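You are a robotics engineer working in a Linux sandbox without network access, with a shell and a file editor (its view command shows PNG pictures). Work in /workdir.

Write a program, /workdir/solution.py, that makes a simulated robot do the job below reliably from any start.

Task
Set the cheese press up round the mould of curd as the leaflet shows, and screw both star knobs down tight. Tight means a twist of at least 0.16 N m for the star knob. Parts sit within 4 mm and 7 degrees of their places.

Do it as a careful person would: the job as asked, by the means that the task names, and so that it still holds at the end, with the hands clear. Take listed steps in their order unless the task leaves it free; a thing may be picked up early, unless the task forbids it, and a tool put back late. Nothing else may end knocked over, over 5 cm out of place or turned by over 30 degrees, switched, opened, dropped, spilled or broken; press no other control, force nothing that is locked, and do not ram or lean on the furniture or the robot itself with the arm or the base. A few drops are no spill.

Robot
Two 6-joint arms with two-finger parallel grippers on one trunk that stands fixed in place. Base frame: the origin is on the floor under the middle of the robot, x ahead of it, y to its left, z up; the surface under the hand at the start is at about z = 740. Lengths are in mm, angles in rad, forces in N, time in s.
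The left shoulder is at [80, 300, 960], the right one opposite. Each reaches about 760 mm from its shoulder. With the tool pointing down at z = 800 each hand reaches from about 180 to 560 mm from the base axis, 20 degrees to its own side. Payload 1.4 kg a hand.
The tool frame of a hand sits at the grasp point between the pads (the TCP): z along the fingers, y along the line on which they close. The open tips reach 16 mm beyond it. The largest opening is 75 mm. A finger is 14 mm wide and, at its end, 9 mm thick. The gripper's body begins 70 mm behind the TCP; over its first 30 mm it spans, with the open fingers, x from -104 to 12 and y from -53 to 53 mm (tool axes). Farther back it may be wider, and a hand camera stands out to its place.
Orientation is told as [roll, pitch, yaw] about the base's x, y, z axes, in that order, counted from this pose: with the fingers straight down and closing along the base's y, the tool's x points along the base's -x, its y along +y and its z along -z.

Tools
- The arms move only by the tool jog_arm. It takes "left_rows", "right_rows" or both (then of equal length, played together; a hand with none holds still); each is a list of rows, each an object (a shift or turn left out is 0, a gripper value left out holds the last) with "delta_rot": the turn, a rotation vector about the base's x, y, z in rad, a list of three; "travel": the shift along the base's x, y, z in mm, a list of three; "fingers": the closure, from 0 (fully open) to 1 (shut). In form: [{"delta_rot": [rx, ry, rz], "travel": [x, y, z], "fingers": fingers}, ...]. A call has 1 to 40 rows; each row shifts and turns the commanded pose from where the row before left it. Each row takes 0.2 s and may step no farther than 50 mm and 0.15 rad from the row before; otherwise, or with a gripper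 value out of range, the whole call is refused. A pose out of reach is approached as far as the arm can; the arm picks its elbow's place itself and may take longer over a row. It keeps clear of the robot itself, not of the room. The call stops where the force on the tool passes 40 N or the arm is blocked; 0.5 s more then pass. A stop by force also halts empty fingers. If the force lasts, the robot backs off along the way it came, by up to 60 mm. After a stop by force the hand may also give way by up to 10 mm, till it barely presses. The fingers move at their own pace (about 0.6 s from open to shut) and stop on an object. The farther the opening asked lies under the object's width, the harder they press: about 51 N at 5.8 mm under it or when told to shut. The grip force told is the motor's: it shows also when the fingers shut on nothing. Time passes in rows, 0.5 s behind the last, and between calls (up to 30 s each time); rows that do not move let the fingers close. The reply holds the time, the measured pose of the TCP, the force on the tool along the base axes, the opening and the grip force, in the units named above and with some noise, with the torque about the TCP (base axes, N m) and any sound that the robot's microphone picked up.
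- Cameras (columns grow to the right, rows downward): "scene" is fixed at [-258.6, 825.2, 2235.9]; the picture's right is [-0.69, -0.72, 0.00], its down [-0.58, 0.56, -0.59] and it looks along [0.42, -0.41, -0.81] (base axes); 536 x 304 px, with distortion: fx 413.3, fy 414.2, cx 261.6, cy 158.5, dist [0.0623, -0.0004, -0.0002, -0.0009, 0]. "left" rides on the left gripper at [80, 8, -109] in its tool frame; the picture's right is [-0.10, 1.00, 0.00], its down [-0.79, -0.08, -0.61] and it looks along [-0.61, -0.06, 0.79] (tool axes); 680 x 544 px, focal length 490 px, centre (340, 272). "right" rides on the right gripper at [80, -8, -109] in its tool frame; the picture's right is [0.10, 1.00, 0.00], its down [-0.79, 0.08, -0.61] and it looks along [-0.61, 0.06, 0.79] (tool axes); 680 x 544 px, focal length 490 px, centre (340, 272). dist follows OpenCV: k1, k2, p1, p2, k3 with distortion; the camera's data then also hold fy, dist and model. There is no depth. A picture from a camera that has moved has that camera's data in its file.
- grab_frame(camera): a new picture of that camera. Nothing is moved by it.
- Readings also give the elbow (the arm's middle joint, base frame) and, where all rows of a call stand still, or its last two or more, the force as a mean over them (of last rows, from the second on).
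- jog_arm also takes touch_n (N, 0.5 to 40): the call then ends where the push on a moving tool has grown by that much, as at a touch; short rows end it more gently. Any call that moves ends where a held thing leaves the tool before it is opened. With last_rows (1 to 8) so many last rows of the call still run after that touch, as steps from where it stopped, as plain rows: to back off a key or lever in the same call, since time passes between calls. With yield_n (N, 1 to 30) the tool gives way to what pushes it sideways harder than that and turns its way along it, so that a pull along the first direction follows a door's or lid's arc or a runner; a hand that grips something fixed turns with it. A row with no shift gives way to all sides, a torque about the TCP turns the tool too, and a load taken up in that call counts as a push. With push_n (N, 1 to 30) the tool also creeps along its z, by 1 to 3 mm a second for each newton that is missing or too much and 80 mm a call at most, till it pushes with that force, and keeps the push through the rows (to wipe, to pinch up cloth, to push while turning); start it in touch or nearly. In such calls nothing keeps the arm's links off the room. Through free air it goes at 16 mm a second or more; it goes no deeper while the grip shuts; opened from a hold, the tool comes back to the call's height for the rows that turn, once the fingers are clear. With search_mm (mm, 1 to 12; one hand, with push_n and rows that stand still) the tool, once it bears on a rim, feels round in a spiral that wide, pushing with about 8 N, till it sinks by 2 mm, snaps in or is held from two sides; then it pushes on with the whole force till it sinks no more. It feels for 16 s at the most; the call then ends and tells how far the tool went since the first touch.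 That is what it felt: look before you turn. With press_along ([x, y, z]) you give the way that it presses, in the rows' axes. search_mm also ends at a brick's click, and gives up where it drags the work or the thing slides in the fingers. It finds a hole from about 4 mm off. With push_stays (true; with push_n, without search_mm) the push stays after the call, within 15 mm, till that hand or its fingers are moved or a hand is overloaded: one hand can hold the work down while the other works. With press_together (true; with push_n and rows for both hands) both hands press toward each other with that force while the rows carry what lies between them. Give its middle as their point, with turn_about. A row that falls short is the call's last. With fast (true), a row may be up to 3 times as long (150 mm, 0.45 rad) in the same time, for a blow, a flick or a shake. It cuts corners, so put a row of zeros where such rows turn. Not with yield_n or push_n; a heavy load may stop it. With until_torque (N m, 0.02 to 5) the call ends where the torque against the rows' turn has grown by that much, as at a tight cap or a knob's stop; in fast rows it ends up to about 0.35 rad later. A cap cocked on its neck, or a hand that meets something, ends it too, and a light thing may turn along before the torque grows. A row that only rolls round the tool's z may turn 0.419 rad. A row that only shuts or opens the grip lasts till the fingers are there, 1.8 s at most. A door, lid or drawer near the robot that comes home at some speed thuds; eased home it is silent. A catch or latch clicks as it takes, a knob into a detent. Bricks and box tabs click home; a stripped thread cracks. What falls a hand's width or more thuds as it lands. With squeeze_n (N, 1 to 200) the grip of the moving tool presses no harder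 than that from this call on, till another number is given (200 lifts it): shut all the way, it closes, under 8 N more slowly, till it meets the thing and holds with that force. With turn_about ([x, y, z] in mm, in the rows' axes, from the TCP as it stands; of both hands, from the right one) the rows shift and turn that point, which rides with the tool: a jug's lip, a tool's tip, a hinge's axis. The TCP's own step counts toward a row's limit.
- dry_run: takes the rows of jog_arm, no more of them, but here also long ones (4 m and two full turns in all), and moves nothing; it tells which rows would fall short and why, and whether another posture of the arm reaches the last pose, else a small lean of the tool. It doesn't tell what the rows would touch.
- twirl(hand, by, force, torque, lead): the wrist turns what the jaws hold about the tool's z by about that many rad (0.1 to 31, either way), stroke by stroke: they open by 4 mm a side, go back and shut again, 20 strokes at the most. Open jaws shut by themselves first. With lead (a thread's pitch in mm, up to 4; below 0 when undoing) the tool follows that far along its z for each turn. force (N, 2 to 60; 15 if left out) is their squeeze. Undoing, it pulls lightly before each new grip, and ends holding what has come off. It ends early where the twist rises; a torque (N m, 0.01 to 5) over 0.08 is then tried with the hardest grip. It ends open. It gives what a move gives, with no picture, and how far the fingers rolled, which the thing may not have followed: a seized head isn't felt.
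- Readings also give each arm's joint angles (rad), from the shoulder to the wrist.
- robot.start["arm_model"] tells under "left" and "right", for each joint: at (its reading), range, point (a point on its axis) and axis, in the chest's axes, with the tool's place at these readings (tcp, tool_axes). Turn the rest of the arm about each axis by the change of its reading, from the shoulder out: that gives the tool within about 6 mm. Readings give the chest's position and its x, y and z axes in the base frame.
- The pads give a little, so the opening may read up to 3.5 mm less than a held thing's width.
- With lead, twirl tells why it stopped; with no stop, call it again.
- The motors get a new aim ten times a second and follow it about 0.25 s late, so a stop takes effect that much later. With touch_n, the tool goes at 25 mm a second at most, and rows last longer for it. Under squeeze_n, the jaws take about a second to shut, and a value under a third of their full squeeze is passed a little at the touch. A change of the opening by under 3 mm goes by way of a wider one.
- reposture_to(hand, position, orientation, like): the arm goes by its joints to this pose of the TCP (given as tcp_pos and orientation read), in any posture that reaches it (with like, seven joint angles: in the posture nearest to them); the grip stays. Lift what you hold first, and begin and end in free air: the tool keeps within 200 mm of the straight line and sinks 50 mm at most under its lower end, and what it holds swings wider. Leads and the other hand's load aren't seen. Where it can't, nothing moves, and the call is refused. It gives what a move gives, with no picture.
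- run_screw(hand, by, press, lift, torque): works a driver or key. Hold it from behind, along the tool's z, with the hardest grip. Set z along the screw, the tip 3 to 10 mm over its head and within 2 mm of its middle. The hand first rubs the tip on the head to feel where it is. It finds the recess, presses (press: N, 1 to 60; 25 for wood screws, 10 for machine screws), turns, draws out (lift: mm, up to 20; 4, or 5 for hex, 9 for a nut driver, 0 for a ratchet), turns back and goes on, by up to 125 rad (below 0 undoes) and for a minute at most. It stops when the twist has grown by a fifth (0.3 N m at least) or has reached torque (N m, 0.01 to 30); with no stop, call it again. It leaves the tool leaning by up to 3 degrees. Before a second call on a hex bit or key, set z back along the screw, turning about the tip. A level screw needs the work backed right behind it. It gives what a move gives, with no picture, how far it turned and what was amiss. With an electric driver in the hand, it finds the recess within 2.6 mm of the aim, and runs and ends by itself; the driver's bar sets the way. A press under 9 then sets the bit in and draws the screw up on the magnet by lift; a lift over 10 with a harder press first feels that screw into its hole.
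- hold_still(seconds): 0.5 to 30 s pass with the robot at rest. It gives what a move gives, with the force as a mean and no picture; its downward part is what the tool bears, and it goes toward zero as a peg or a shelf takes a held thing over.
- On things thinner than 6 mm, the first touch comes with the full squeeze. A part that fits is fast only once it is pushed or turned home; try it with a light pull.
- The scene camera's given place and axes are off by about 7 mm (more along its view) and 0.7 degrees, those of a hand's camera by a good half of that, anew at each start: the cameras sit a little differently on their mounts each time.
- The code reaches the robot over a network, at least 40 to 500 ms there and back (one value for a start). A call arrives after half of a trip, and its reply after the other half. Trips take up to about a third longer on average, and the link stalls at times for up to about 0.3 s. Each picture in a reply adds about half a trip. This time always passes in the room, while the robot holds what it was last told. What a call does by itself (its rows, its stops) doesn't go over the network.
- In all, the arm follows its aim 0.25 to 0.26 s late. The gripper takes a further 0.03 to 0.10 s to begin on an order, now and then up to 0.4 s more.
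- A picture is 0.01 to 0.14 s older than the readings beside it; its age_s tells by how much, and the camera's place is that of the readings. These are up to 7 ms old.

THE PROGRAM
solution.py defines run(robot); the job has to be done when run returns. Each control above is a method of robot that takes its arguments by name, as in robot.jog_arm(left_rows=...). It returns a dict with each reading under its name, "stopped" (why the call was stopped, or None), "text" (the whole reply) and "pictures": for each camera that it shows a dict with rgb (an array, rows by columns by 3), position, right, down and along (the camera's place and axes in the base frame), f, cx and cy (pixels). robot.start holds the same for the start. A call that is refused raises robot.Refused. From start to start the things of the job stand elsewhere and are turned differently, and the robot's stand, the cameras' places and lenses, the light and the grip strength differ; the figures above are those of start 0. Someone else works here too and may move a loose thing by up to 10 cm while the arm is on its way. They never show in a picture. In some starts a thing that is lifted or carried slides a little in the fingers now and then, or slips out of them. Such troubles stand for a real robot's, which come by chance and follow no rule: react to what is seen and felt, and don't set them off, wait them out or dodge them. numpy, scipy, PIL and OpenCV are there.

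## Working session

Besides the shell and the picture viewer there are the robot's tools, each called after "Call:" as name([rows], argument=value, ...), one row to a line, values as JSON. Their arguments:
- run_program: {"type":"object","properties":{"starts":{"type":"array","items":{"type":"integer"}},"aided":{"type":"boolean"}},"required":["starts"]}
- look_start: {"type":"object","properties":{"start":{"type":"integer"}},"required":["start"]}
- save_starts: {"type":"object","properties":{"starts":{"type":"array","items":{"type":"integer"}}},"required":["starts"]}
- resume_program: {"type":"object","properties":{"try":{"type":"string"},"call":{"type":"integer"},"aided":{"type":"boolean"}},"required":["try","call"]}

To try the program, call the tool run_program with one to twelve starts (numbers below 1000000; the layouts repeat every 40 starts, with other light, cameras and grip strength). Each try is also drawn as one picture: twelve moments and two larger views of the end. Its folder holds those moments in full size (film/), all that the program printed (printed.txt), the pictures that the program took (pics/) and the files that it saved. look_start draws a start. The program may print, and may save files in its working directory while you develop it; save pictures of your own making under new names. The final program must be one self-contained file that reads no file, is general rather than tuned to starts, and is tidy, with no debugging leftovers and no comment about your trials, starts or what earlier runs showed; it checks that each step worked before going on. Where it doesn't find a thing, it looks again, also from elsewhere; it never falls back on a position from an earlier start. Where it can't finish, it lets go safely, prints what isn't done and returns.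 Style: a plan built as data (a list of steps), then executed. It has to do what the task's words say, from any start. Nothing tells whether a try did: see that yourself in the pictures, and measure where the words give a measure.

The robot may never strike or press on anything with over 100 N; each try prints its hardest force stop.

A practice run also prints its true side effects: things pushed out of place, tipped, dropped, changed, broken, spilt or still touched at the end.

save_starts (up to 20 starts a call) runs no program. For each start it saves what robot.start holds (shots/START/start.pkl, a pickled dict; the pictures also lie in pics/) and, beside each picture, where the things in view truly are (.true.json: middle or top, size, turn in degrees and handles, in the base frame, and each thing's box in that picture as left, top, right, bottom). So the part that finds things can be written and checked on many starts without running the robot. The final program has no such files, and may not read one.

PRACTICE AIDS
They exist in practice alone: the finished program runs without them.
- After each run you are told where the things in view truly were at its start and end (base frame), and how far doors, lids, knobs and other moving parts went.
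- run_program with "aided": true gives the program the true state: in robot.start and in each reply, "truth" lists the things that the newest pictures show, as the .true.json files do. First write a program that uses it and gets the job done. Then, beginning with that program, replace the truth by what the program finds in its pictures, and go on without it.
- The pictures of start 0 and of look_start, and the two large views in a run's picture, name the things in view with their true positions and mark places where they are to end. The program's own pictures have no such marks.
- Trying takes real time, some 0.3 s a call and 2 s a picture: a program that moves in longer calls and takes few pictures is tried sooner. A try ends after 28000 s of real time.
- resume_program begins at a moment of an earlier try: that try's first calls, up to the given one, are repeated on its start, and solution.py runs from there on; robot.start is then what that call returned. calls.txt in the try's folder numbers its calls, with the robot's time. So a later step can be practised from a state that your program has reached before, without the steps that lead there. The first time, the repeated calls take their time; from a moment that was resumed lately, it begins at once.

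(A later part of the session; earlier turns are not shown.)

```bash
cd /workdir && cat src/d_vision.py src/e_calib.py src/f_find.py
```

```text
# ---------------------------------------------------------------- pictures

EDGE_CONTRAST = 2.0
OPPONENT_COLOURS = np.array([[33, 34, 33], [110, -110, 0], [55, 55, -110]], np.float32)


def sample(image, pixels):
    pixels = np.asarray(pixels, np.float32)
    if pixels.ndim == 2:
        return sample(image, pixels[:, None])[:, 0]
    return cv2.remap(image, pixels[..., 0], pixels[..., 1], cv2.INTER_LINEAR)


def table_grey(rgb):
    """The colour of the bare table in a picture that shows much of it."""
    colours = rgb[::4, ::4].reshape(-1, 3) + 4.0
    colours = colours[(colours.mean(1) > 70) & (colours.mean(1) < 235)]
    tints, tint = np.log(colours[:, [0, 2]] / colours[:, [1]]), np.array([0.03, -0.04])
    for spread in (0.15, 0.1, 0.06):
        near = np.linalg.norm(tints - tint, axis=1) < spread
        tint = np.median(tints[near], axis=0)
    return np.median(colours[near, 1]) * np.exp([tint[0], 0, tint[1]])


def with_red_restored(balanced, rgb):
    """Where the red is burnt out, warm colours look too yellow; gives them back their share of it."""
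    red, green, blue = balanced.transpose(2, 0, 1)
    return np.dstack([np.where(rgb[..., 0] > 249, np.maximum(red, blue + 1.7 * (green - blue)), red), green, blue])


def in_colour(hsv, colour):
    return cv2.inRange(hsv, *zip(*np.array(colour, float))) // 255


class View:
    """A hand camera's picture, with the readings that place it."""

    def __init__(self, picture, model, joints, opening, grey):
        self.model, self.joints, self.opening = model, joints, opening
        self.focal, self.centre = picture["f"], np.array([picture["cx"], picture["cy"]]) - 0.5
        balanced = (picture["rgb"] / grey).astype(np.float32)
        self.hsv = cv2.cvtColor(cv2.blur(with_red_restored(balanced, picture["rgb"]), (3, 3)), cv2.COLOR_RGB2HSV)
        self.tones = cv2.transform(np.sqrt(cv2.GaussianBlur(balanced, (0, 0), 0.7) + 0.05), OPPONENT_COLOURS)
        self.place()

    def place(self, margin=4):
        """Takes the camera's pose from the arm's model and masks the gripper."""
        self.tool = self.model.true_tool(self.joints)
        self.camera = self.tool @ self.model.mount
        covered = np.zeros(self.hsv.shape[:2], np.uint8)
        for piece in gripper_pieces(self.model.side, self.opening):
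            hull = cv2.convexHull(self.project(self.tool.world(piece)).round().astype(np.int32))
            cv2.fillConvexPoly(covered, hull, 1)
        covered[-30:] = 1
        self.free = 1 - cv2.dilate(covered, np.ones((2 * margin + 1,) * 2, np.uint8)).astype(np.float32)
        self.in_front = []

    def unmasked(self):
        view = copy(self)
        view.free = np.ones_like(self.free)
        return view

    def between_fingers(self):
        """The same view for a thing in the grip, which may stand before the fingers as well as behind them."""
        view, pieces = self.unmasked(), gripper_pieces(self.model.side, self.opening + 3)
        view.in_front = [Body(Shape([Hull(piece) for piece in pieces], []), self.tool)]
        return view

    def project(self, points, camera=None):
        ahead = (camera or self.camera).local(points)
        return self.focal * ahead[..., :2] / np.maximum(ahead[..., 2:], 1) + self.centre

    def on_level(self, pixels, z):
        """Where the rays of these pixels meet the height z."""
        flat = (np.asarray(pixels, float) - self.centre) / self.focal
        rays = np.concatenate([flat, np.ones_like(flat[..., :1])], axis=-1) @ self.camera.R.T
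        return self.camera.p + rays * (z - self.camera.p[2]) / np.minimum(rays[..., 2:], -1e-3)

    def shows(self, points, others=()):
        seen = sample(self.free, self.project(points)) > 0.99
        for body in (*others, *self.in_front):
            seen &= ~body.hides(self.camera.p, points)
        return seen

    def outline(self, body, others=()):
        """The body's edge samples in sight: points, pixels, normals in the picture, weights."""
        edges = body.shape.edges(body.pose.local(self.camera.p))
        edges = edges[self.shows(body.pose.world(edges[:, :3]), [body, *others])]
        points = body.pose.world(edges[:, :3])
        pixels = self.project(points)
        along = self.project(points + 0.1 * edges[:, 3:6] @ body.pose.R.T) - pixels
        return points, pixels, unit(along[:, ::-1] * [-1, 1] + 1e-12), edges[:, 6]

    def nearest_edges(self, pixels, normals, blur):
        """How far along each normal the likeliest edge lies, and how clear it is (0 to 1)."""
        reach = np.ceil(2.5 * blur) + 1
        offsets = np.arange(-reach, reach + 0.1, 0.5)
        lines = pixels[:, None] + offsets[:, None] * normals[:, None]
        beside = (normals[:, ::-1] * [1, -1])[:, None]
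        tones = sum(sample(self.tones, lines + k * beside) for k in (-1.5, 0, 1.5)) / 3
        step = np.linalg.norm(tones[:, 2:] - tones[:, :-2], axis=2)
        before, middle, after = step[:, :-2], step[:, 1:-1], step[:, 2:]
        peaks = (middle >= before) & (middle > after) & (sample(self.free, lines)[:, 2:-2] > 0.99)
        clear = peaks * middle ** 2 / (middle ** 2 + EDGE_CONTRAST ** 2)
        fine = offsets[2:-2] + 0.25 * np.clip((before - after) / np.minimum(before - 2 * middle + after, -1e-6), -1, 1)
        best = np.arange(len(pixels)), (clear * np.exp(-0.5 * (offsets[2:-2] / (1.5 * blur)) ** 2)).argmax(1)
        return fine[best], clear[best]

    def on_edges(self, pixels, normals, weights, blur=1.0):
        """For each try (a column of pixels), the share of an outline that lies on edges."""
        smooth, across = cv2.GaussianBlur(self.tones, (0, 0), blur), normals[:, None].astype(np.float32)
        step = sample(smooth, pixels + across) - sample(smooth, pixels - across)
        step, counted = np.einsum("ijk,ijk->ij", step, step) * blur / 4, sample(self.free, pixels) * weights[:, None]
        return (counted * step / (step + EDGE_CONTRAST ** 2)).sum(0) / (counted.sum(0) + 0.15 * weights.sum())


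@dataclass
class Match:
    pose: Pose
    score: float  # the share of the outline in sight that lies on edges
    samples: int  # how much of the outline is in sight
    stray: float = 0.0  # how unlikely the pose was beforehand

    @property
    def merit(self):
        return self.score - 0.008 * self.stray


def fit(view, body, spread, others=(), frame=None, start=None):
    """Lays a body's outline on a picture's edges.

    spread tells how far the body may be off: three shifts and three turns in frame (the base's axes at the
    body if left out). The search begins at the pose start.
    """
    frame = frame or Pose(body.pose.p, np.eye(3))
    first = frame.inverse() @ (start or body.pose) @ body.pose.inverse() @ frame
    prior, x = np.diag(np.maximum(spread, 1e-6) ** -2.0), np.r_[first.p, rotvec(first.R)]

    def moved():
        return frame @ Pose(x[:3], turn(x[3:])) @ frame.inverse() @ body.pose

    for blur in (5, 3.5, 2.5, 1.5, 1, 1)[bool(start):]:
        points, pixels, normals, weights = view.outline(Body(body.shape, moved()), others)
        if len(points) < 6:
            return Match(body.pose, 0.0, 0)
        gaps, clear = view.nearest_edges(pixels, normals, blur)
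        slope = np.stack([((view.project(points + 0.01 * axis) - pixels) * normals).sum(1) * 100
                          for axis in frame.R.T], axis=1)
        slope, change = np.c_[slope, np.cross(frame.local(points) - x[:3], slope)], np.zeros(6)
        for tolerance in (1, 0.7, 0.5, 0.5):
            trust = weights * clear / (1 + ((gaps - slope @ change) / (tolerance * blur)) ** 2) ** 2 / (2 * blur) ** 2
            change = np.linalg.solve(slope.T @ (slope * trust[:, None]) + prior, slope.T @ (trust * gaps) - prior @ x)
        x = x + change
    agrees = np.abs(gaps - slope @ change) < 1.2
    return Match(moved(), float((weights * clear * agrees).sum() / weights.sum()), len(points), x @ prior @ x)


def likely_starts(view, body, spread, others, frame, colour, count):
    """Tries a body's outline at many poses within spread; returns the best few, each with how well it fits."""
    frame, outline = frame or Pose(body.pose.p, np.eye(3)), view.outline(body, others)
    if len(outline[0]) < 6:
        return []
    points, _, normals, weights = (column[::len(column) // 90 + 1] for column in outline)
    moves = np.random.default_rng(0).normal(size=(700 * count, 6))
    likely, moves = -0.004 * (moves ** 2).sum(1), moves * spread
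    turns = Rotation.from_rotvec(moves[:, 3:]).as_matrix()
    pixels = view.project(frame.world((turns @ frame.local(points).T).transpose(2, 0, 1) + moves[:, :3]))
    pixels, starts = pixels.astype(np.float32), []
    likely += view.on_edges(pixels, normals, weights, np.clip(pixels[0].std(0).mean() / 7, 1, 2.5))
    if colour:
        likely += 0.4 * sample(in_colour(view.hsv, colour), 0.9 * pixels + 0.1 * pixels.mean(0)).mean(0)
    for _ in range(count):
        k = likely.argmax()
        starts.append((likely[k], body, frame @ Pose(moves[k, :3], turns[k]) @ frame.inverse() @ body.pose))
        likely[np.abs(pixels[::8] - pixels[::8, [k]]).mean((0, 2)) < 2.5] = -np.inf
    return starts


def fit_widely(view, shape, guesses, spread, others=(), frame=None, colour=None, count=5):
    """Like fit, for a thing that may be off by much more than the width of its edges; returns several matches."""
    bodies = [Body(shape, guess) for guess in guesses]
    edges = bodies[0].pose.world(shape.edges(bodies[0].pose.local(view.camera.p))[:, :3])
    cloud = edges + np.random.default_rng(0).normal(size=edges.shape) * max(spread[:3])
    others = [other for other in others if other.hides(view.camera.p, np.vstack([edges, cloud])).any()]
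    starts = [start for body in bodies
              for start in likely_starts(view, body, spread, others, frame, colour, max(count // len(bodies), 2))]
    starts = sorted(starts, key=lambda start: -start[0])[:count] + [(0, bodies[0], None)]
    return [fit(view, body, spread, others, frame, start) for _, body, start in starts]


# ---------------------------------------------------------------- calibration on the press

@dataclass(eq=False)
class Sighting:
    """Pixels at which a view shows known points of the press, or of the fingers."""
    view: View
    points: np.ndarray
    pixels: np.ndarray
    of_press: bool


def sighting(view, body, frame, of_press):
    points, pixels = view.outline(body)[:2]
    some = np.linspace(0, len(points) - 1, 24).astype(int)
    return Sighting(view, frame.local(points[some]), pixels[some], of_press)


def sight_fingers(view):
    """A list with the sighting of the open fingers in a picture; empty if they are not plain to see."""
    view, fingers = view.unmasked(), finger_shape(view.opening)
    best = max(fit_widely(view, fingers, [view.tool], [6] * 3 + [0.004] * 3, count=12), key=lambda match: match.score)
    return [sighting(view, Body(fingers, best.pose), best.pose, False)] if best.score > 0.7 else []


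def find_board(view):
    """The rough pose of the press, from the patch of pale wood that is most like its board."""
    wood = cv2.morphologyEx(in_colour(view.hsv, PALE_WOOD), cv2.MORPH_OPEN, np.ones((5, 5)))
    grid = np.stack(np.meshgrid(np.arange(150, 850, 4.0), np.arange(-500, 500, 4.0), TABLE + BOARD[2]), -1)[:, :, 0]
    votes = sample((2 * wood.astype(np.float32) - 1) * view.free, view.project(grid))
    around = np.stack(np.meshgrid(*[np.arange(-136, 137, 4.0)] * 2, 0.0), -1)[:, :, 0]
    best, pose = 700, None
    for yaw in np.arange(-30, 31, 2) * DEG:
        board = (np.abs(around @ yawed(yaw)) < BOARD + 2).all(-1).astype(np.float32)
        total = cv2.filter2D(votes, -1, board, borderType=cv2.BORDER_CONSTANT)
        if total.max() > best:
            best, pose = total.max(), upright(*grid.reshape(-1, 3)[total.argmax(), :2], yaw=yaw)
    return pose


def snap_to_studs(view, pose):
    """Corrects a rough pose of the press by the pegs and screws that dot its board."""
    wood = cv2.morphologyEx(in_colour(view.hsv, PALE_WOOD), cv2.MORPH_OPEN, np.ones((2, 2)))
    count, labels, stats, centres = cv2.connectedComponentsWithStats(1 - wood, connectivity=4)
    dots = {True: [], False: []}
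    for k in np.flatnonzero((stats[:, 4] > 15) & (stats[:, 4] < 900)):
        scale = view.focal / np.linalg.norm(view.on_level(centres[k], TABLE + BOARD[2]) - view.camera.p)
        if 12 < stats[k, 4] / scale ** 2 < 170 and stats[k, 2:4].max() < 20 * scale:
            saturation, value = np.median(view.hsv[labels == k], axis=0)[1:]
            dots[bool(value < 0.65 and saturation > 0.3)].append(centres[k])
    studs = [((*at, BOARD[2] + 5), True) for at in PEGS] + [((*at, BOARD[2]), False) for at in SCREWS]
    spread, x = np.array([15, 15, 12, 0.07, 0.07, 0.07]), np.zeros(6)

    def moved(x):
        return Pose(pose.p + x[:3], turn(x[3:]) @ pose.R)

    for gate in (24, 14, 6):
        pairs = []
        for stud, dark in studs:
            place = moved(x).world(stud)
            gaps = [np.linalg.norm(view.on_level(dot, place[2]) - place) for dot in dots[dark]]
            if min(gaps, default=gate) < gate:
                pairs.append((stud, dots[dark][np.argmin(gaps)]))
        if len(pairs) < 3:
            break
        points, pixels = map(np.array, zip(*pairs))
        x = least_squares(lambda x: np.r_[(view.project(moved(x).world(points)) - pixels).ravel(), x / spread],
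                          x, loss="soft_l1", x_scale=spread).x
    return moved(x)


def sight_press(view, rough):
    """Finds the press in a picture, near a rough pose; None if it is not plain to see."""
    best = max((fit(view, Body(PRESS, pose), [10, 10, 10, 0.07, 0.07, 0.07])
                for pose in (snap_to_studs(view, rough), rough)), key=lambda match: match.score)
    return sighting(view, Body(PRESS, best.pose), best.pose, True) if best.score > 0.74 and best.samples > 110 else None


def calibrate(models, sightings, press):
    """Sets the arms' errors so that all sightings agree; returns the press's pose and each sighting's miss."""
    size = len(ArmModel.SPREAD)

    def misses(x):
        for k, model in enumerate(models):
            model.set_errors(x[3 + k * size:3 + (k + 1) * size].copy())
        result = []
        for seen in sightings:
            tool = seen.view.model.true_tool(seen.view.joints)
            frame = upright(x[0], x[1], yaw=x[2]) if seen.of_press else tool
            result.append(seen.view.project(frame.world(seen.points), tool @ seen.view.model.mount) - seen.pixels)
        return np.array(result)

    spread = np.concatenate([[200, 200, 0.5]] + [ArmModel.SPREAD] * len(models))
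    start = np.concatenate([[*press.p[:2], heading(press.R[:, 0])]] + [model.errors for model in models])
    expected = np.concatenate([start[:3]] + [ArmModel.USUAL] * len(models))
    noise = np.array([4.0 if seen.of_press else 1.0 for seen in sightings])[:, None, None]
    x = least_squares(lambda x: np.r_[(misses(x) / noise).ravel(), (x - expected) / spread], start,
                      x_scale=spread, loss="soft_l1", f_scale=1.5, ftol=1e-4).x
    return upright(x[0], x[1], yaw=x[2]), np.sqrt((misses(x) ** 2).sum(2).mean(1))


def find_leaflet(views, press):
    """The pose of the leaflet that stands behind the press."""
    shifts = np.array(list(product(np.arange(60, 150, 2.5), np.arange(-280, 281, 2.5), [0]))) @ press.R.T
    tries = []
    for yaw in np.arange(-6, 7, 1.5) * DEG:
        sheet, total = press @ upright(0, 0, 0, yaw) @ LEAFLET_LEAN, 0
        points, along = sheet.world(LEAFLET.marks[::2, :3]), LEAFLET.marks[::2, 3:6] @ sheet.R.T
        for view in views:
            middle = points + shifts.mean(0)
            normals = unit((view.project(middle + along) - view.project(middle))[:, ::-1] * [-1, 1] + 1e-9)
            total = total + view.on_edges(view.project(points[:, None] + shifts), normals, np.ones(len(points)))
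        tries.append((total.max(), sheet.shifted(shifts[total.argmax()])))
    return max(tries, key=lambda entry: entry[0])[1]


# ---------------------------------------------------------------- finding parts

GRID = 3.0
TABLE_GRID = np.stack(np.meshgrid(np.arange(150, 880, GRID), np.arange(-640, 640, GRID), TABLE), -1)[:, :, 0]


def colour_spots(view, part, others):
    """Rough poses of patches on the table that have the part's colour and size, the likeliest first."""
    length, width, height = part.patch
    pixels = view.project(TABLE_GRID + UP * height)
    seen = sample(view.free, pixels)
    coloured = sample(in_colour(view.hsv, part.colour).astype(np.float32), pixels) * seen
    reach = GRID * np.ceil((length + 24) / GRID)
    around = np.stack(np.meshgrid(*[np.arange(-reach, reach + 1, GRID)] * 2, 0.0), -1)[:, :, 0]
    yaws, scores = np.arange(0, 180, 4 if length > width else 180) * DEG, []
    for yaw in yaws:
        if length > width:
            beyond = (np.abs(around @ yawed(yaw))[..., :2] - [length, width]).max(-1)
        else:
            beyond = np.linalg.norm(around, axis=-1) - width
        inside, rim = beyond < 0, (beyond > 4) & (beyond < 14 + height / 4)
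        kernel = (inside / inside.sum() - 0.9 * rim / rim.sum()).astype(np.float32)
        scores.append(cv2.filter2D(coloured, -1, kernel, borderType=cv2.BORDER_CONSTANT))
    score, spots = np.max(scores, axis=0), []
    for _ in range(10):
        cell = np.unravel_index(score.argmax(), score.shape)
        if score[cell] < 0.3:
            break
        spot = Pose(TABLE_GRID[cell], yawed(yaws[np.argmax([s[cell] for s in scores])]))
        score[np.linalg.norm(TABLE_GRID - spot.p, axis=-1) < length + 12] = 0
        if not any(body.hides(view.camera.p, spot.p[None] + UP * height)[0] for body in others):
            spots.append(spot)
    return spots


def colour_fill(coloured, view, body, others):
    """How much more of the coloured pixels there are within a body's outline than just outside."""
    def filled(pixels):
        return cv2.fillConvexPoly(np.zeros_like(coloured), cv2.convexHull(pixels.round().astype(np.int32)), 1)

    whole = filled(view.project(body.pose.world(body.shape.edges(body.pose.local(view.camera.p))[:, :3])))
    pixels, free = view.outline(body, others)[1], view.free.astype(np.uint8)
    if len(pixels) < 6:
        return 0.0
    inside, outside = filled(pixels), cv2.dilate(whole, np.ones((15, 15))) - cv2.dilate(whole, np.ones((5, 5)))
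    return cv2.mean(coloured, inside & free)[0] - cv2.mean(coloured, outside & free)[0]


def share_in_sight(view, body, others):
    """How much of a body's outline is neither hidden by other things nor outside the picture."""
    points = body.pose.world(body.shape.edges(body.pose.local(view.camera.p))[:, :3])
    return view.shows(points[~body.hides(view.camera.p, points)], others).mean()


def all_ways_round(part, pose):
    """A pose, and those of the same part turned about its axis."""
    count = {SPRING: 8, TRAY: 4, KNOB: 4}.get(part, 1)
    return [spun(pose, part.period * k / count) for k in range(count)]


def resting_spread(part, doubt):
    return [doubt, doubt, min(1 + doubt / 3, 2.5), 0.003, 0.003, {BAR: 0.006 * doubt, SPRING: 0.1}.get(part, 0.1 * part.period)]


def match_part(view, part, guesses, spread, others, frame=None):
    """The best match for a part within spread of the guessed poses; None if the picture does not show it there.

    A part in the grip comes with the frame about which it can swing. The fingers feel that it is there, so a
    clear outline will do without its colour.
    """
    colour, coloured = part is not MOULD and part.colour, in_colour(view.hsv, part.colour)
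    fills = [(colour_fill(coloured, view, Body(part.shape, match.pose), others) if colour else 0.45, match)
             for match in fit_widely(view, part.shape, guesses, spread, others, frame, colour)]
    fill, best = max(fills, key=lambda entry: entry[1].merit + 0.4 * entry[0])
    enough = np.clip(1 - fill, 0.45, 0.65 if frame else 1)
    return best if best.score > enough and best.samples > 15 else None
```

```bash
cd /workdir && cat src/g_room.py src/h_plan.py
```

```text
# ---------------------------------------------------------------- keeping clear of things

def finger_balls():
    """Balls (centre and radius) that fill a finger; y counts from its pad."""
    balls = [(x, y, 16, 0) for x in (-7, 7) for y in (0, 9)] + [(x, y, -56, 6) for x in (2, -95) for y in (8, 21)]
    for z, front, thick in ((11.5, -9, 9), (4, -17, 9), (-4, -24, 9), (-13, -32, 10), (-22, -41, 14), (-32, -54, 17),
                            (-43, -73, 20), (-58, -95, 24)):
        r = thick / 2
        balls += [(x, r, z, r) for x in np.linspace(7 - r, front + r, int((7 - front) / thick + 0.9))]
    return np.array(balls, float)


FINGER_BALLS = finger_balls()
PALM_BALLS = np.array([(x, y, -78, 16) for x in (-4, -25, -46, -67, -88) for y in (-37, -13, 13, 37)]
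                      + [(-44, 0, z, 36) for z in (-115, -155)] + [(-75, y, -102, 19) for y in (-18, 0, 18)]
                      + [(x, 0, -120, 14) for x in (5, 28, 52)], float)
# The wrist's motors: outward, across and down from the knuckle
WRIST_BALLS = np.array([(0, 0, 0, 40), (0, 0, -WRIST, 42), (56, 0, 0, 35)]
                       + [(80, 24 * np.cos(a), 24 * np.sin(a), 12) for a in np.arange(8) * np.pi / 4])


def hand_balls(side, opening):
    fingers = [np.c_[points, FINGER_BALLS[:, 3]] for points in both_fingers(FINGER_BALLS[:, :3], opening)]
    camera = [(85, 8 * SIDES[side] + y, -116, 20) for y in (-8, 8)]
    return np.vstack([*fingers, PALM_BALLS, camera])


def part_balls(part):
    """Balls that fill a part roughly."""
    if part is BAR:
        return np.array([(x, y, 9, 9) for x in np.linspace(-97, 97, 14) for y in (-9, 9)])
    r = min(part.height / 2, 11)
    rim = ring(part.radius - r, 0)[::3, :2] if part.radius > 16 else ring(part.radius - r + 0.1, 0)[::2, :2]
    levels = [r] if part is FOLLOWER else np.linspace(r, part.height - r, int(part.height / 20 + 1))
    return np.array([(*at, z, r) for at in rim for z in levels])


TABLE_TOP = Body(Shape([Box((170, -2000, -40), (2000, 2000, 0))], []), upright(0, 0))
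STAND = Body(Shape([Box((-300, -425, 790), (165, 425, 865)), Box((-300, -380, 790), (125, 380, 1500))], []), ORIGIN)
UNSEEN = Body(Shape([Box((180, -900, 0), (900, 900, 215))], []), upright(0, 0))
UNSEEN_PARTS = Body(Shape([Box((180, -900, 0), (900, 900, 80))], []), upright(0, 0))
# In the press's frame: the wall behind it, and what belongs to the neighbouring jobs on either side.
NEIGHBOURS = Shape([Box((280, -2000, 0), (400, 2000, 900)), Box((-400, 450, 0), (300, 900, 50)),
                    Box((-400, -900, 0), (300, -450, 50)), Box((-300, -900, 0), (300, -720, 200)),
                    Box((0, -900, 0), (200, -450, 300), Pose(np.array([40.0, 0, 0]), turn([0, 27 * DEG, 0])))], [])


@dataclass(eq=False)
class Thing:
    """One of the loose parts, and where it was last seen."""
    part: Part
    pose: Pose
    doubt: float = 1.0
    fitted: bool = False

    @property
    def body(self):
        return Body(self.part.shape, self.pose)

    @property
    def bulk(self):
        return Body(self.part.bulk, self.pose)


class Room:
    def __init__(self):
        self.press, self.fixtures, self.things = None, [STAND, UNSEEN], []
        self.lost = {}  # for each kind of part that was dropped, the spot on the table under which that happened

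    def obstacles(self, without=None):
        return self.fixtures + [thing.bulk for thing in self.things if thing is not without]

    def in_sight(self, without=None):
        fixtures = [body for body in self.fixtures if body.shape is PRESS or body.shape is LEAFLET]
        return fixtures + [thing.body for thing in self.things if thing is not without]

    def loose(self, part):
        return [thing for thing in self.things if thing.part is part and not thing.fitted]

    def lacks(self, part):
        return sum(thing.part is part for thing in self.things) < part.count

    def assembly(self):
        return [Body(PRESS, self.press)] + [thing.body for thing in self.things if thing.fitted]

    def is_free(self, part, pose):
        """Whether a part could lie there without being inside something larger."""
        larger = [thing for thing in self.things if thing.part.radius >= part.radius]
        gap = gaps(self.fixtures + [thing.bulk for thing in larger], pose.p[None, None] + UP * 3, np.zeros(1))[0]
        return gap > 5 and all(np.linalg.norm(thing.pose.p - pose.p) > 1.5 * part.patch[1] for thing in larger)

    def update(self, view, part):
        """Brings the loose things of one kind up to date with a picture."""
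        def doubt_at(pose, others):
            share = share_in_sight(view, Body(part.shape, pose), others)
            distance = np.linalg.norm(pose.p - view.camera.p)
            return distance / 120 / share ** 2 if share > 0.45 and distance < 560 else np.inf

        def thing_near(rough, reach, doubt, others):
            match = match_part(view, part, all_ways_round(part, rough), resting_spread(part, reach), others)
            return match and Thing(part, match.pose, doubt * max(0.7 / match.score, 1) ** 3)

        for thing in self.loose(part):
            others = self.in_sight(thing)
            doubt = doubt_at(thing.pose, others)
            if doubt < max(thing.doubt, 4):
                seen = thing_near(thing.pose, min(3 + thing.doubt / 2, 7), doubt, others)
                if seen and (seen.doubt < 1.3 * thing.doubt or np.linalg.norm(seen.pose.p - thing.pose.p) > 2 * doubt):
                    thing.pose, thing.doubt = seen.pose, seen.doubt
                elif not seen and doubt < 4:
                    self.things.remove(thing)
        found = [thing for thing in self.loose(part) if thing.doubt > 6]
        self.things = [thing for thing in self.things if thing not in found]
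        for spot in colour_spots(view, part, self.in_sight()) if self.lacks(part) else []:
            doubt = doubt_at(spot, self.in_sight()) if self.is_free(part, spot) else np.inf
            found.append(doubt < np.inf and thing_near(spot, 7, doubt, self.in_sight()))
        for thing in sorted(filter(None, found), key=lambda thing: thing.doubt):
            if self.lacks(part) and self.is_free(part, thing.pose):
                self.things.append(thing)


def gaps(bodies, centres, radii):
    """For each set of balls, the least gap to the bodies, up to 30."""
    least, radii = np.full(centres.shape[:2], 30.0), np.broadcast_to(radii, centres.shape[:2])
    squares = dot(centres, centres)[..., 0]
    for body in bodies:
        near = squares - 2 * centres @ body.pose.p + body.pose.p @ body.pose.p < (body.shape.reach + 30 + radii) ** 2
        if near.any():
            least[near] = np.minimum(least[near], body.distance(centres[near]) - radii[near])
    return least.min(1)


def slack(model, poses):
    """For each tool pose, how far the joints stay from their ends; negative where it is out of reach."""
    q = model.joints(stacked(poses))
    return np.c_[q - JOINT_LOW, JOINT_HIGH - q, q[:, 2] + model.errors[2] - ELBOW_ZERO - 0.2].min(1)


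def clearance(model, poses, balls, bodies):
    """For each tool pose, the gap that the arm and the balls riding on the tool leave to the bodies."""
    tools = stacked(poses)
    elbow, wrist, knuckle = model.base.world(forward(model.side, model.true_joints(tools))[1])
    down, across = (knuckle - wrist) / WRIST, unit((knuckle - arm_base(model.side))[:, [1, 0, 2]] * [-1, 1, 0])
    centres = np.hstack([tools.p[:, None] + balls[:, :3] @ tools.R.transpose(0, 2, 1),
                         knuckle[:, None] + WRIST_BALLS[:, :3] @ np.stack([np.cross(down, across), across, down], 1),
                         (0.3 * elbow + 0.7 * wrist)[:, None]])
    return gaps(bodies, centres, np.r_[balls[:, 3], WRIST_BALLS[:, 3], 40])


# ---------------------------------------------------------------- choosing grips and ways

PAD = np.array([-1.0, 0.0, 7.0])  # the middle of the pads' ends, in the tool's frame
TILTS = np.array([-30, -15, 0, 15, 25, 35, 42, 47, 53, 60, 68, 76]) * DEG
BACK_OFF, HOVER = 50.0, 12.0
KNOB_OPEN, STROKE_GRIP = 56.0, (4, 0, 16)


def wide_open(part):
    return min(part.width + 24, 75)


def just_open(part):
    return part.width + 10


def grip_pose(spot, tilt):
    axes = tool_axes(0, tilt)
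    return Pose(np.array(spot) - axes @ PAD, axes)


def spins(part, for_pick):
    """The turns of a part about its own axis that make no difference."""
    if part is BAR or (for_pick and part in (TRAY, KNOB)):
        leeway = (0,) if part is BAR else (-12, 0, 12)
        return [spin + by * DEG for spin in np.arange(0, 6.28, part.period) for by in leeway]
    return np.arange(0, 360, 10) * DEG


def ways_out(tool):
    """The moves that take open fingers off a part: back along them, slantwise, or straight up."""
    return [-tool.R[:, 2] * BACK_OFF, unit(UP - tool.R[:, 2]) * BACK_OFF, UP * BACK_OFF]


@dataclass
class Option:
    """A pose at which a hand can take or leave a part."""
    cost: float
    tool: Pose
    way_out: np.ndarray


def with_load(balls, part, held):
    """The hand's balls and those of a part at its pose in the tool's frame."""
    load = part_balls(part)
    return np.vstack([balls, np.c_[held.world(load[:, :3]), load[:, 3]]])


def exit_gap(model, tool, balls, obstacles):
    """The gap on the best straight way from a pose into the open."""
    ways = [UP * 180] + [UP * 40 + 150 * way for way in (np.cross(UP, tool.R[:, 1]), -AHEAD)]
    ends = [tool.shifted(way) for way in ways]
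    return max((clearance(model, tool.way_to(end, 16, 1), balls, obstacles).min()
                for end, ease in zip(ends, slack(model, ends)) if ease > 0), default=0)


def best_option(model, room, thing, resting, grip, rise, taking):
    """The cheapest way to have a part in this grip at a resting pose and rise above it; None if there is none."""
    part, obstacles, best = thing.part, room.obstacles(thing), None
    balls = hand_balls(model.side, wide_open(part) if taking else just_open(part))
    tools = [spun(resting, spin) @ grip for spin in spins(part, taking)]
    ease = np.minimum(slack(model, tools), slack(model, [tool.shifted(UP * rise) for tool in tools]))
    q = model.joints(stacked(tools))
    strains = 6 * np.maximum(0.25 - ease, 0) + 0.5 * np.abs(q[:, 4] - np.pi / 2) + 0.1 * np.abs(q[:, 5])
    reached = [k for k in np.argsort(strains) if ease[k] > 0]
    for k, gap in zip(reached, reached and clearance(model, [tools[k] for k in reached], balls, obstacles)):
        tool, own = tools[k], [TABLE_TOP, Body(part.shape, resting if taking else tools[k] @ grip.inverse())]
        if gap < 3 or (best and best.cost <= strains[k] + 0.2 * max(14 - gap, 0)):
            continue
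        gap = min(gap, *clearance(model, [tool.shifted(UP * rise * share) for share in (0.5, 1)], balls, obstacles))
        if gap > 3 and not taking:
            loaded = with_load(balls, part, grip.inverse())
            gap = min(gap, exit_gap(model, tool.shifted(UP * rise), loaded, obstacles))
        for rank, way in enumerate(ways_out(tool) if gap > 3 else []):
            poses = [tool.shifted(way * share) for share in (0, 0.33, 0.66, 1)]
            if slack(model, poses).min() > 0 and clearance(model, poses, balls, own).min() > 0.5:
                least = min(gap, clearance(model, poses[1:], balls, obstacles).min())
                cost = strains[k] + 0.2 * rank + 0.2 * max(14 - least, 0)
                if least > 3 and (not best or cost < best.cost):
                    best = Option(cost, tool, way)
    return best


@dataclass
class Carry:
    """One hand takes a part in one grip and leaves it somewhere else."""
    cost: float
    manner: tuple  # the side, the spot that is gripped, and the tool's tilt
    take: Option
    leave: Option

    @property
    def side(self):
        return self.manner[0]


def options_at(models, room, thing, resting, rise):
    """A function that tells how a part can be taken or left at a resting pose in each manner."""
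    @lru_cache(None)
    def option(side, spot, tilt, taking):
        grip = grip_pose(spot, tilt)
        if thing.part is KNOB and not taking and resting.p[2] > TABLE + BLOCK_TOP:
            if tilt < 40 * DEG or len(turning_room(models[side], room.obstacles(thing), resting.p, grip)) < 8:
                return None
        return best_option(models[side], room, thing, resting, grip, rise, taking)

    return option


def best_carry(part, source, goal, tried):
    """The cheapest carry between two places; what is like the manners already tried costs more."""
    def bother(manner):
        likeness = sum(a == b for other in tried for a, b in zip(manner, other))
        return 0.6 * abs(manner[2] - 20 * DEG) + 0.4 * part.grips.index(manner[1]) + 0.4 * likeness

    best = None
    for manner in sorted(product(SIDES, part.grips, TILTS), key=bother):
        take = (not best or bother(manner) < best.cost) and source(*manner, True)
        leave = take and goal(*manner, False)
        if leave and (not best or bother(manner) + take.cost + leave.cost < best.cost):
            best = Carry(bother(manner) + take.cost + leave.cost, manner, take, leave)
    return best


def free_spots(room, thing):
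    """Resting poses where a part can be set down between two grips, the handiest first."""
    if thing.part is BAR:
        return [room.press @ upright(0, 0, BLOCK_TOP, yaw) for yaw in np.arange(-45, 46, 15) * DEG]
    places = room.press.world(list(product(np.arange(-160, 121, 20), np.arange(-360, 361, 20), [0])))
    gap = gaps(room.obstacles(thing), places[:, None] + UP * 12, np.array([thing.part.radius + 25]))
    score = np.linalg.norm(places - (thing.pose.p + [400, 0, TABLE]) / 2, axis=1) - 5 * gap + np.where(gap < 0, np.inf, 0)
    spots = []
    while len(spots) < 10 and np.isfinite(score.min()):
        spots.append(upright(*places[score.argmin()]))
        score[np.linalg.norm(places - spots[-1].p, axis=1) < 60] = np.inf
    return spots


def plan_carry(models, room, thing, goal, lift, rise, tried):
    """The next carry that brings a part toward its goal, and where it ends; both None if there is no way."""
    source, end = options_at(models, room, thing, thing.pose, lift), options_at(models, room, thing, goal, rise)
    direct = best_carry(thing.part, source, end, tried)
    cost, best = (direct.cost, (direct, goal)) if direct else (np.inf, (None, None))
    for spot in free_spots(room, thing):
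        if cost < 4 + len(tried):
            break
        between = options_at(models, room, thing, spot, 20)
        first = best_carry(thing.part, source, between, tried)
        second = first and best_carry(thing.part, between, end, tried)
        if second and max(first.cost, second.cost) + 1.5 < cost:
            cost, best = max(first.cost, second.cost) + 1.5, (first, spot)
    return best


def turning_room(model, obstacles, place, grip):
    """The longest run of headings, clockwise, at which a hand can hold a knob at the top of its rod."""
    yaws = np.arange(120, -121, -7.5) * DEG
    tools = [upright(*place + UP * lift, yaw) @ grip for yaw in yaws for lift in (20, 0, -12)]
    fits = (slack(model, tools) > 0.04) & (clearance(model, tools, hand_balls(model.side, KNOB_OPEN), obstacles) > 6)
    best, run = [], []
    for yaw, fit_here in zip(yaws, fits.reshape(-1, 3).all(1)):
        run = run + [yaw] if fit_here else []
        best = max(best, run, key=len)
    return best


def plan_strokes(models, room, knob):
    """The side, grip and headings for the longest strokes that turn a knob by a whole number of lobes."""
    obstacles, plans = room.obstacles(knob), []
    for side, tilt in product(SIDES, np.array([47, 53, 42, 60, 35, 68]) * DEG):
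        grip = grip_pose(STROKE_GRIP, tilt)
        yaws = turning_room(models[side], obstacles, knob.pose.p, grip)
        count = max(count for count in (0, 9, 17) if count <= len(yaws))
        plans.append((count, side, grip, yaws[(len(yaws) - count) // 2:][:count]))
    return max(plans, key=lambda plan: plan[0])[1:]


def corners_round(model, end):
    """Poses above and behind one end of a way, turned as it is or facing away from the shoulder."""
    inward = unit((arm_base(model.side) - end.p) * LEVEL)
    backs = [0 * UP] + [way * far for way in (np.cross(UP, end.R[:, 1]), -AHEAD) for far in (75, 150)]
    facing = wrap(heading(-inward) - heading(end.R[:, 1]) + np.pi / 2)
    places = [end.shifted(UP * up + back) for up in (0, 40, 110, 160, 190) for back in backs]
    return places[1:] + [place.swung(facing, place.p) for place in places]


def corners_between(start, goal, count):
    """Poses strewn round the way between two poses, leaning as these do."""
    chance, between = np.random.default_rng(count), start.way_to(goal, 10, 0.06)
    low, high = np.minimum(start.p, goal.p) - [220, 100, 0], np.maximum(start.p, goal.p) + [30, 100, 240]
    return [Pose(chance.uniform(low, high), yawed(chance.uniform(-0.8, 0.8)) @ between[k].R)
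            for k in chance.integers(len(between), size=count)]


def shortest_way(nodes, passable):
    """The nodes on a short way from the first to the second; steps are only tested when a way needs them."""
    places, axes = np.array([node.p for node in nodes]), np.array([node.R.ravel() for node in nodes])
    angles = np.arccos(np.clip((axes @ axes.T - 1) / 2, -1, 1))
    length, passed = 25 + np.linalg.norm(places[:, None] - places, axis=2) + 80 * angles, set()
    for _ in range(600):
        total, before = dijkstra(length.T, indices=1, return_predecessors=True)
        if not np.isfinite(total[0]):
            break
        way = [0]
        while way[-1] != 1:
            way.append(before[way[-1]])
        for a, b in zip(way, way[1:]):
            poses = [] if (a, b) in passed else nodes[a].way_to(nodes[b], 10, 0.06)
            if poses and not (passable(poses[len(poses) // 8::len(poses) // 4 + 1]).all() and passable(poses).all()):
                length[a, b] = length[b, a] = np.inf
                length[[a, b]] += 8
                break
            passed.add((a, b))
        else:
            return [nodes[k] for k in way[1:]]
    return None


def route(model, start, goal, balls, bodies):
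    """Corners of a way between two tool poses that keeps the balls clear of the bodies; None if there is none."""
    end_gaps, margin = clearance(model, [start, goal], balls, bodies) - 1.5, 16
    least_slack = min(0, *slack(model, [start, goal])) - 0.02

    def passable(poses):
        from_ends = np.linalg.norm(stacked(poses).p[:, None] - [start.p, goal.p], axis=2)
        margins = np.minimum((end_gaps + 0.1 * from_ends).min(1), margin)
        return (slack(model, poses) > least_slack) & (clearance(model, poses, balls, bodies) > margins)

    if passable(start.way_to(goal, 10, 0.06)).all():
        return [goal]
    for count, margin in ((60, 16), (400, 14), (200, 8)):
        corners = corners_round(model, start) + corners_round(model, goal) + corners_between(start, goal, count)
        way = shortest_way([start, goal, *compress(corners, passable(corners))], passable)
        if way:
            return way
    return None


def viewpoints(model, room, point, yaw, tilt, distance, roll, without):
    """Tool poses from which the hand's camera sees a point below the fingertips, the nearest to the wish first."""
    balls, found = hand_balls(model.side, 75), []
    gaze = np.array([-np.sin(0.37), 0, np.cos(0.37)])
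    for swing, lean_by, farther in product(np.arange(-60, 61, 15), (-30, -20, -10, 0, 10, 20, 30), (0, 40, 90, 150)):
        axes = tool_axes(yaw + swing * DEG, tilt + lean_by * DEG, roll)
        tool = Pose(point - axes @ (gaze * (distance + farther) + model.mount.p), axes)
        found.append((abs(swing) + 1.5 * abs(lean_by) + 0.3 * farther, tool))
    for _, tool in sorted(found, key=lambda entry: entry[0]):
        eye = (tool @ model.mount).p
        if (slack(model, [tool])[0] > 0.08 and clearance(model, [tool], balls, room.obstacles() + [TABLE_TOP])[0] > 22
                and not any(body.hides(eye, point[None])[0] for body in room.in_sight(without))):
            yield tool
```

```bash
cd /workdir && cat src/i_hand.py
```

```text
# ---------------------------------------------------------------- one arm

TOUCH = 28  # a rise in the force that the joints' friction alone does not give


class Hand:
    """An arm with its gripper and camera. Its poses are those that the tool truly has."""

    def __init__(self, robot, side, room):
        self.robot, self.side, self.room = robot, side, room
        self.note(robot.start)
        self.model = ArmModel(side)
        self.grey = table_grey(robot.start["pictures"][side]["rgb"])
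        self.load = self.held = None  # the thing in the grip, and its pose in the tool's frame
        self.grip = None  # the tool's pose on that thing, as it was planned
        self.rest = Pose(np.array([330, 390 * SIDES[side], 1010.0]), tool_axes(0, 20 * DEG))

    def note(self, reply):
        axes = Rotation.from_euler("xyz", reply[self.side + "_orientation"]).as_matrix() @ FINGERS_DOWN
        self.reading = Pose(np.array(reply[self.side + "_tcp_pos"], float), axes)
        self.joints, self.opening = joints_for(self.side, self.reading), reply[self.side + "_gripper_width"]

    @property
    def pose(self):
        return self.model.true_tool(self.joints)

    def view_of(self, picture):
        return View(picture, self.model, self.joints, self.opening, self.grey)

    def look(self):
        return self.view_of(self.robot.grab_frame(camera=self.side)["pictures"][self.side])

    def jog(self, rows, **options):
        """Plays rows; returns why they were stopped, if they were."""
        for first in range(0, len(rows), 40):
            try:
                reply = self.robot.jog_arm(**{self.side + "_rows": rows[first:first + 40]}, **options)
            except self.robot.Refused as refusal:
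                raise Trouble(f"a move of the {self.side} hand was refused: {refusal}") from refusal
            self.note(reply)
            if self.load and (self.opening < 0.4 * self.load.part.width or "left the tool" in (reply["stopped"] or "")):
                self.lose_load()
            if reply["stopped"]:
                return reply["stopped"]
        return None

    def lose_load(self):
        thing, self.load = self.load, None
        self.room.things.remove(thing)
        self.room.lost[thing.part] = (self.pose @ self.held).p * LEVEL + UP * TABLE
        raise Trouble(f"the {thing.part.name} slipped out of the {self.side} hand")

    def rows(self, poses, since=None):
        """Rows through the poses. They count from where the tool is, which makes up for its lag, or from since."""
        aims = forward(self.side, self.model.joints(stacked([since or self.pose, *poses])))[0]
        return [{"travel": (aims.p[k + 1] - aims.p[k]).tolist(), "delta_rot": rotvec(aims.R[k + 1] @ aims.R[k].T).tolist()}
                for k in range(len(poses))]

    def push(self, *corners, step=30, **options):
        """Moves through the corners; returns why it stopped early, if it did."""
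        poses = [pose for a, b in zip([self.pose, *corners], corners) for pose in [*a.way_to(b, step, 0.11), b]]
        return self.jog(self.rows(poses), **options)

    def creep(self, goal, step=4, patience=14):
        """Moves gently up or down the vertical through goal, from which something may keep it; returns the miss.

        The joints' friction lets the tool drift, so each step is aimed afresh. Once the tool has been held back by
        patience in all, it eases off.
        """
        strain, way = np.zeros(6), UP * np.sign(self.pose.p[2] - goal.p[2])
        while (self.pose.p - goal.p) @ way > 1.5:
            aim = goal.shifted(way * max((self.pose.p - goal.p) @ way - step, -1))
            if self.push(aim, step=4, touch_n=TOUCH):
                break
            strain, miss = strain + self.model.joints(aim) - self.joints, self.pose.p - goal.p
            if self.off(self.model.true_tool(self.joints + strain)) > patience:
                self.push(self.model.true_tool(self.joints - 0.7 * strain))
                return miss
        return self.pose.p - goal.p

    def sweep(self, arc, opening, pace=0.14, **options):
        """Sets the fingers and follows an arc from its first pose on; returns why it stopped early, if it did."""
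        poses = [pose for a, b in zip(arc, arc[1:]) for pose in a.way_to(b, 30, pace)]
        return self.jog([{"fingers": 1 - opening / 75}, *self.rows(poses, arc[0]), {}], **options)

    def off(self, pose):
        return np.linalg.norm(pose.p - self.pose.p)

    def at_height(self, z):
        return self.pose.shifted(UP * (z - self.pose.p[2]))

    def move(self, *corners, **options):
        """Moves through free air."""
        stopped = self.push(*corners, **options)
        for _ in range(2):
            if not stopped and self.off(corners[-1]) > 7:
                self.push(corners[-1], touch_n=TOUCH)
        if stopped or self.off(corners[-1]) > 12:
            raise Trouble(f"the {self.side} hand was stopped: {stopped or 'something is in its way'}")

    def settle(self, pose, within):
        for _ in range(2):
            if self.off(pose) > within:
                self.move(pose)

    def open_to(self, opening, **options):
        return self.jog([{"fingers": 1 - opening / 75}, {}], **options)

    def travel(self, goal, opening=None):
        """Takes the hand and its load to a pose by a way that touches nothing."""
        balls = hand_balls(self.side, self.opening)
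        if self.load:
            balls = with_load(balls, self.load.part, self.held)
        corners = route(self.model, self.pose, goal, balls, self.room.obstacles(self.load) + [TABLE_TOP])
        if not corners:
            raise Trouble(f"the {self.side} hand has no clear way")
        self.move(*corners, step=25 if self.load else 38)
        if opening and not self.load and abs(opening - self.opening) > 1:
            self.open_to(opening)

    def look_at(self, point, yaw, tilt, distance, roll=0.0, without=None):
        """A view of a point, as near as may be from the wished direction; None if the arm has none."""
        for tool in islice(viewpoints(self.model, self.room, point, yaw, tilt, distance, roll, without), 3):
            try:
                self.travel(tool, 75)
                return self.look()
            except Trouble:
                continue
        return None

    def park(self):
        if self.off(self.rest) > 30:
            self.travel(self.rest)
```

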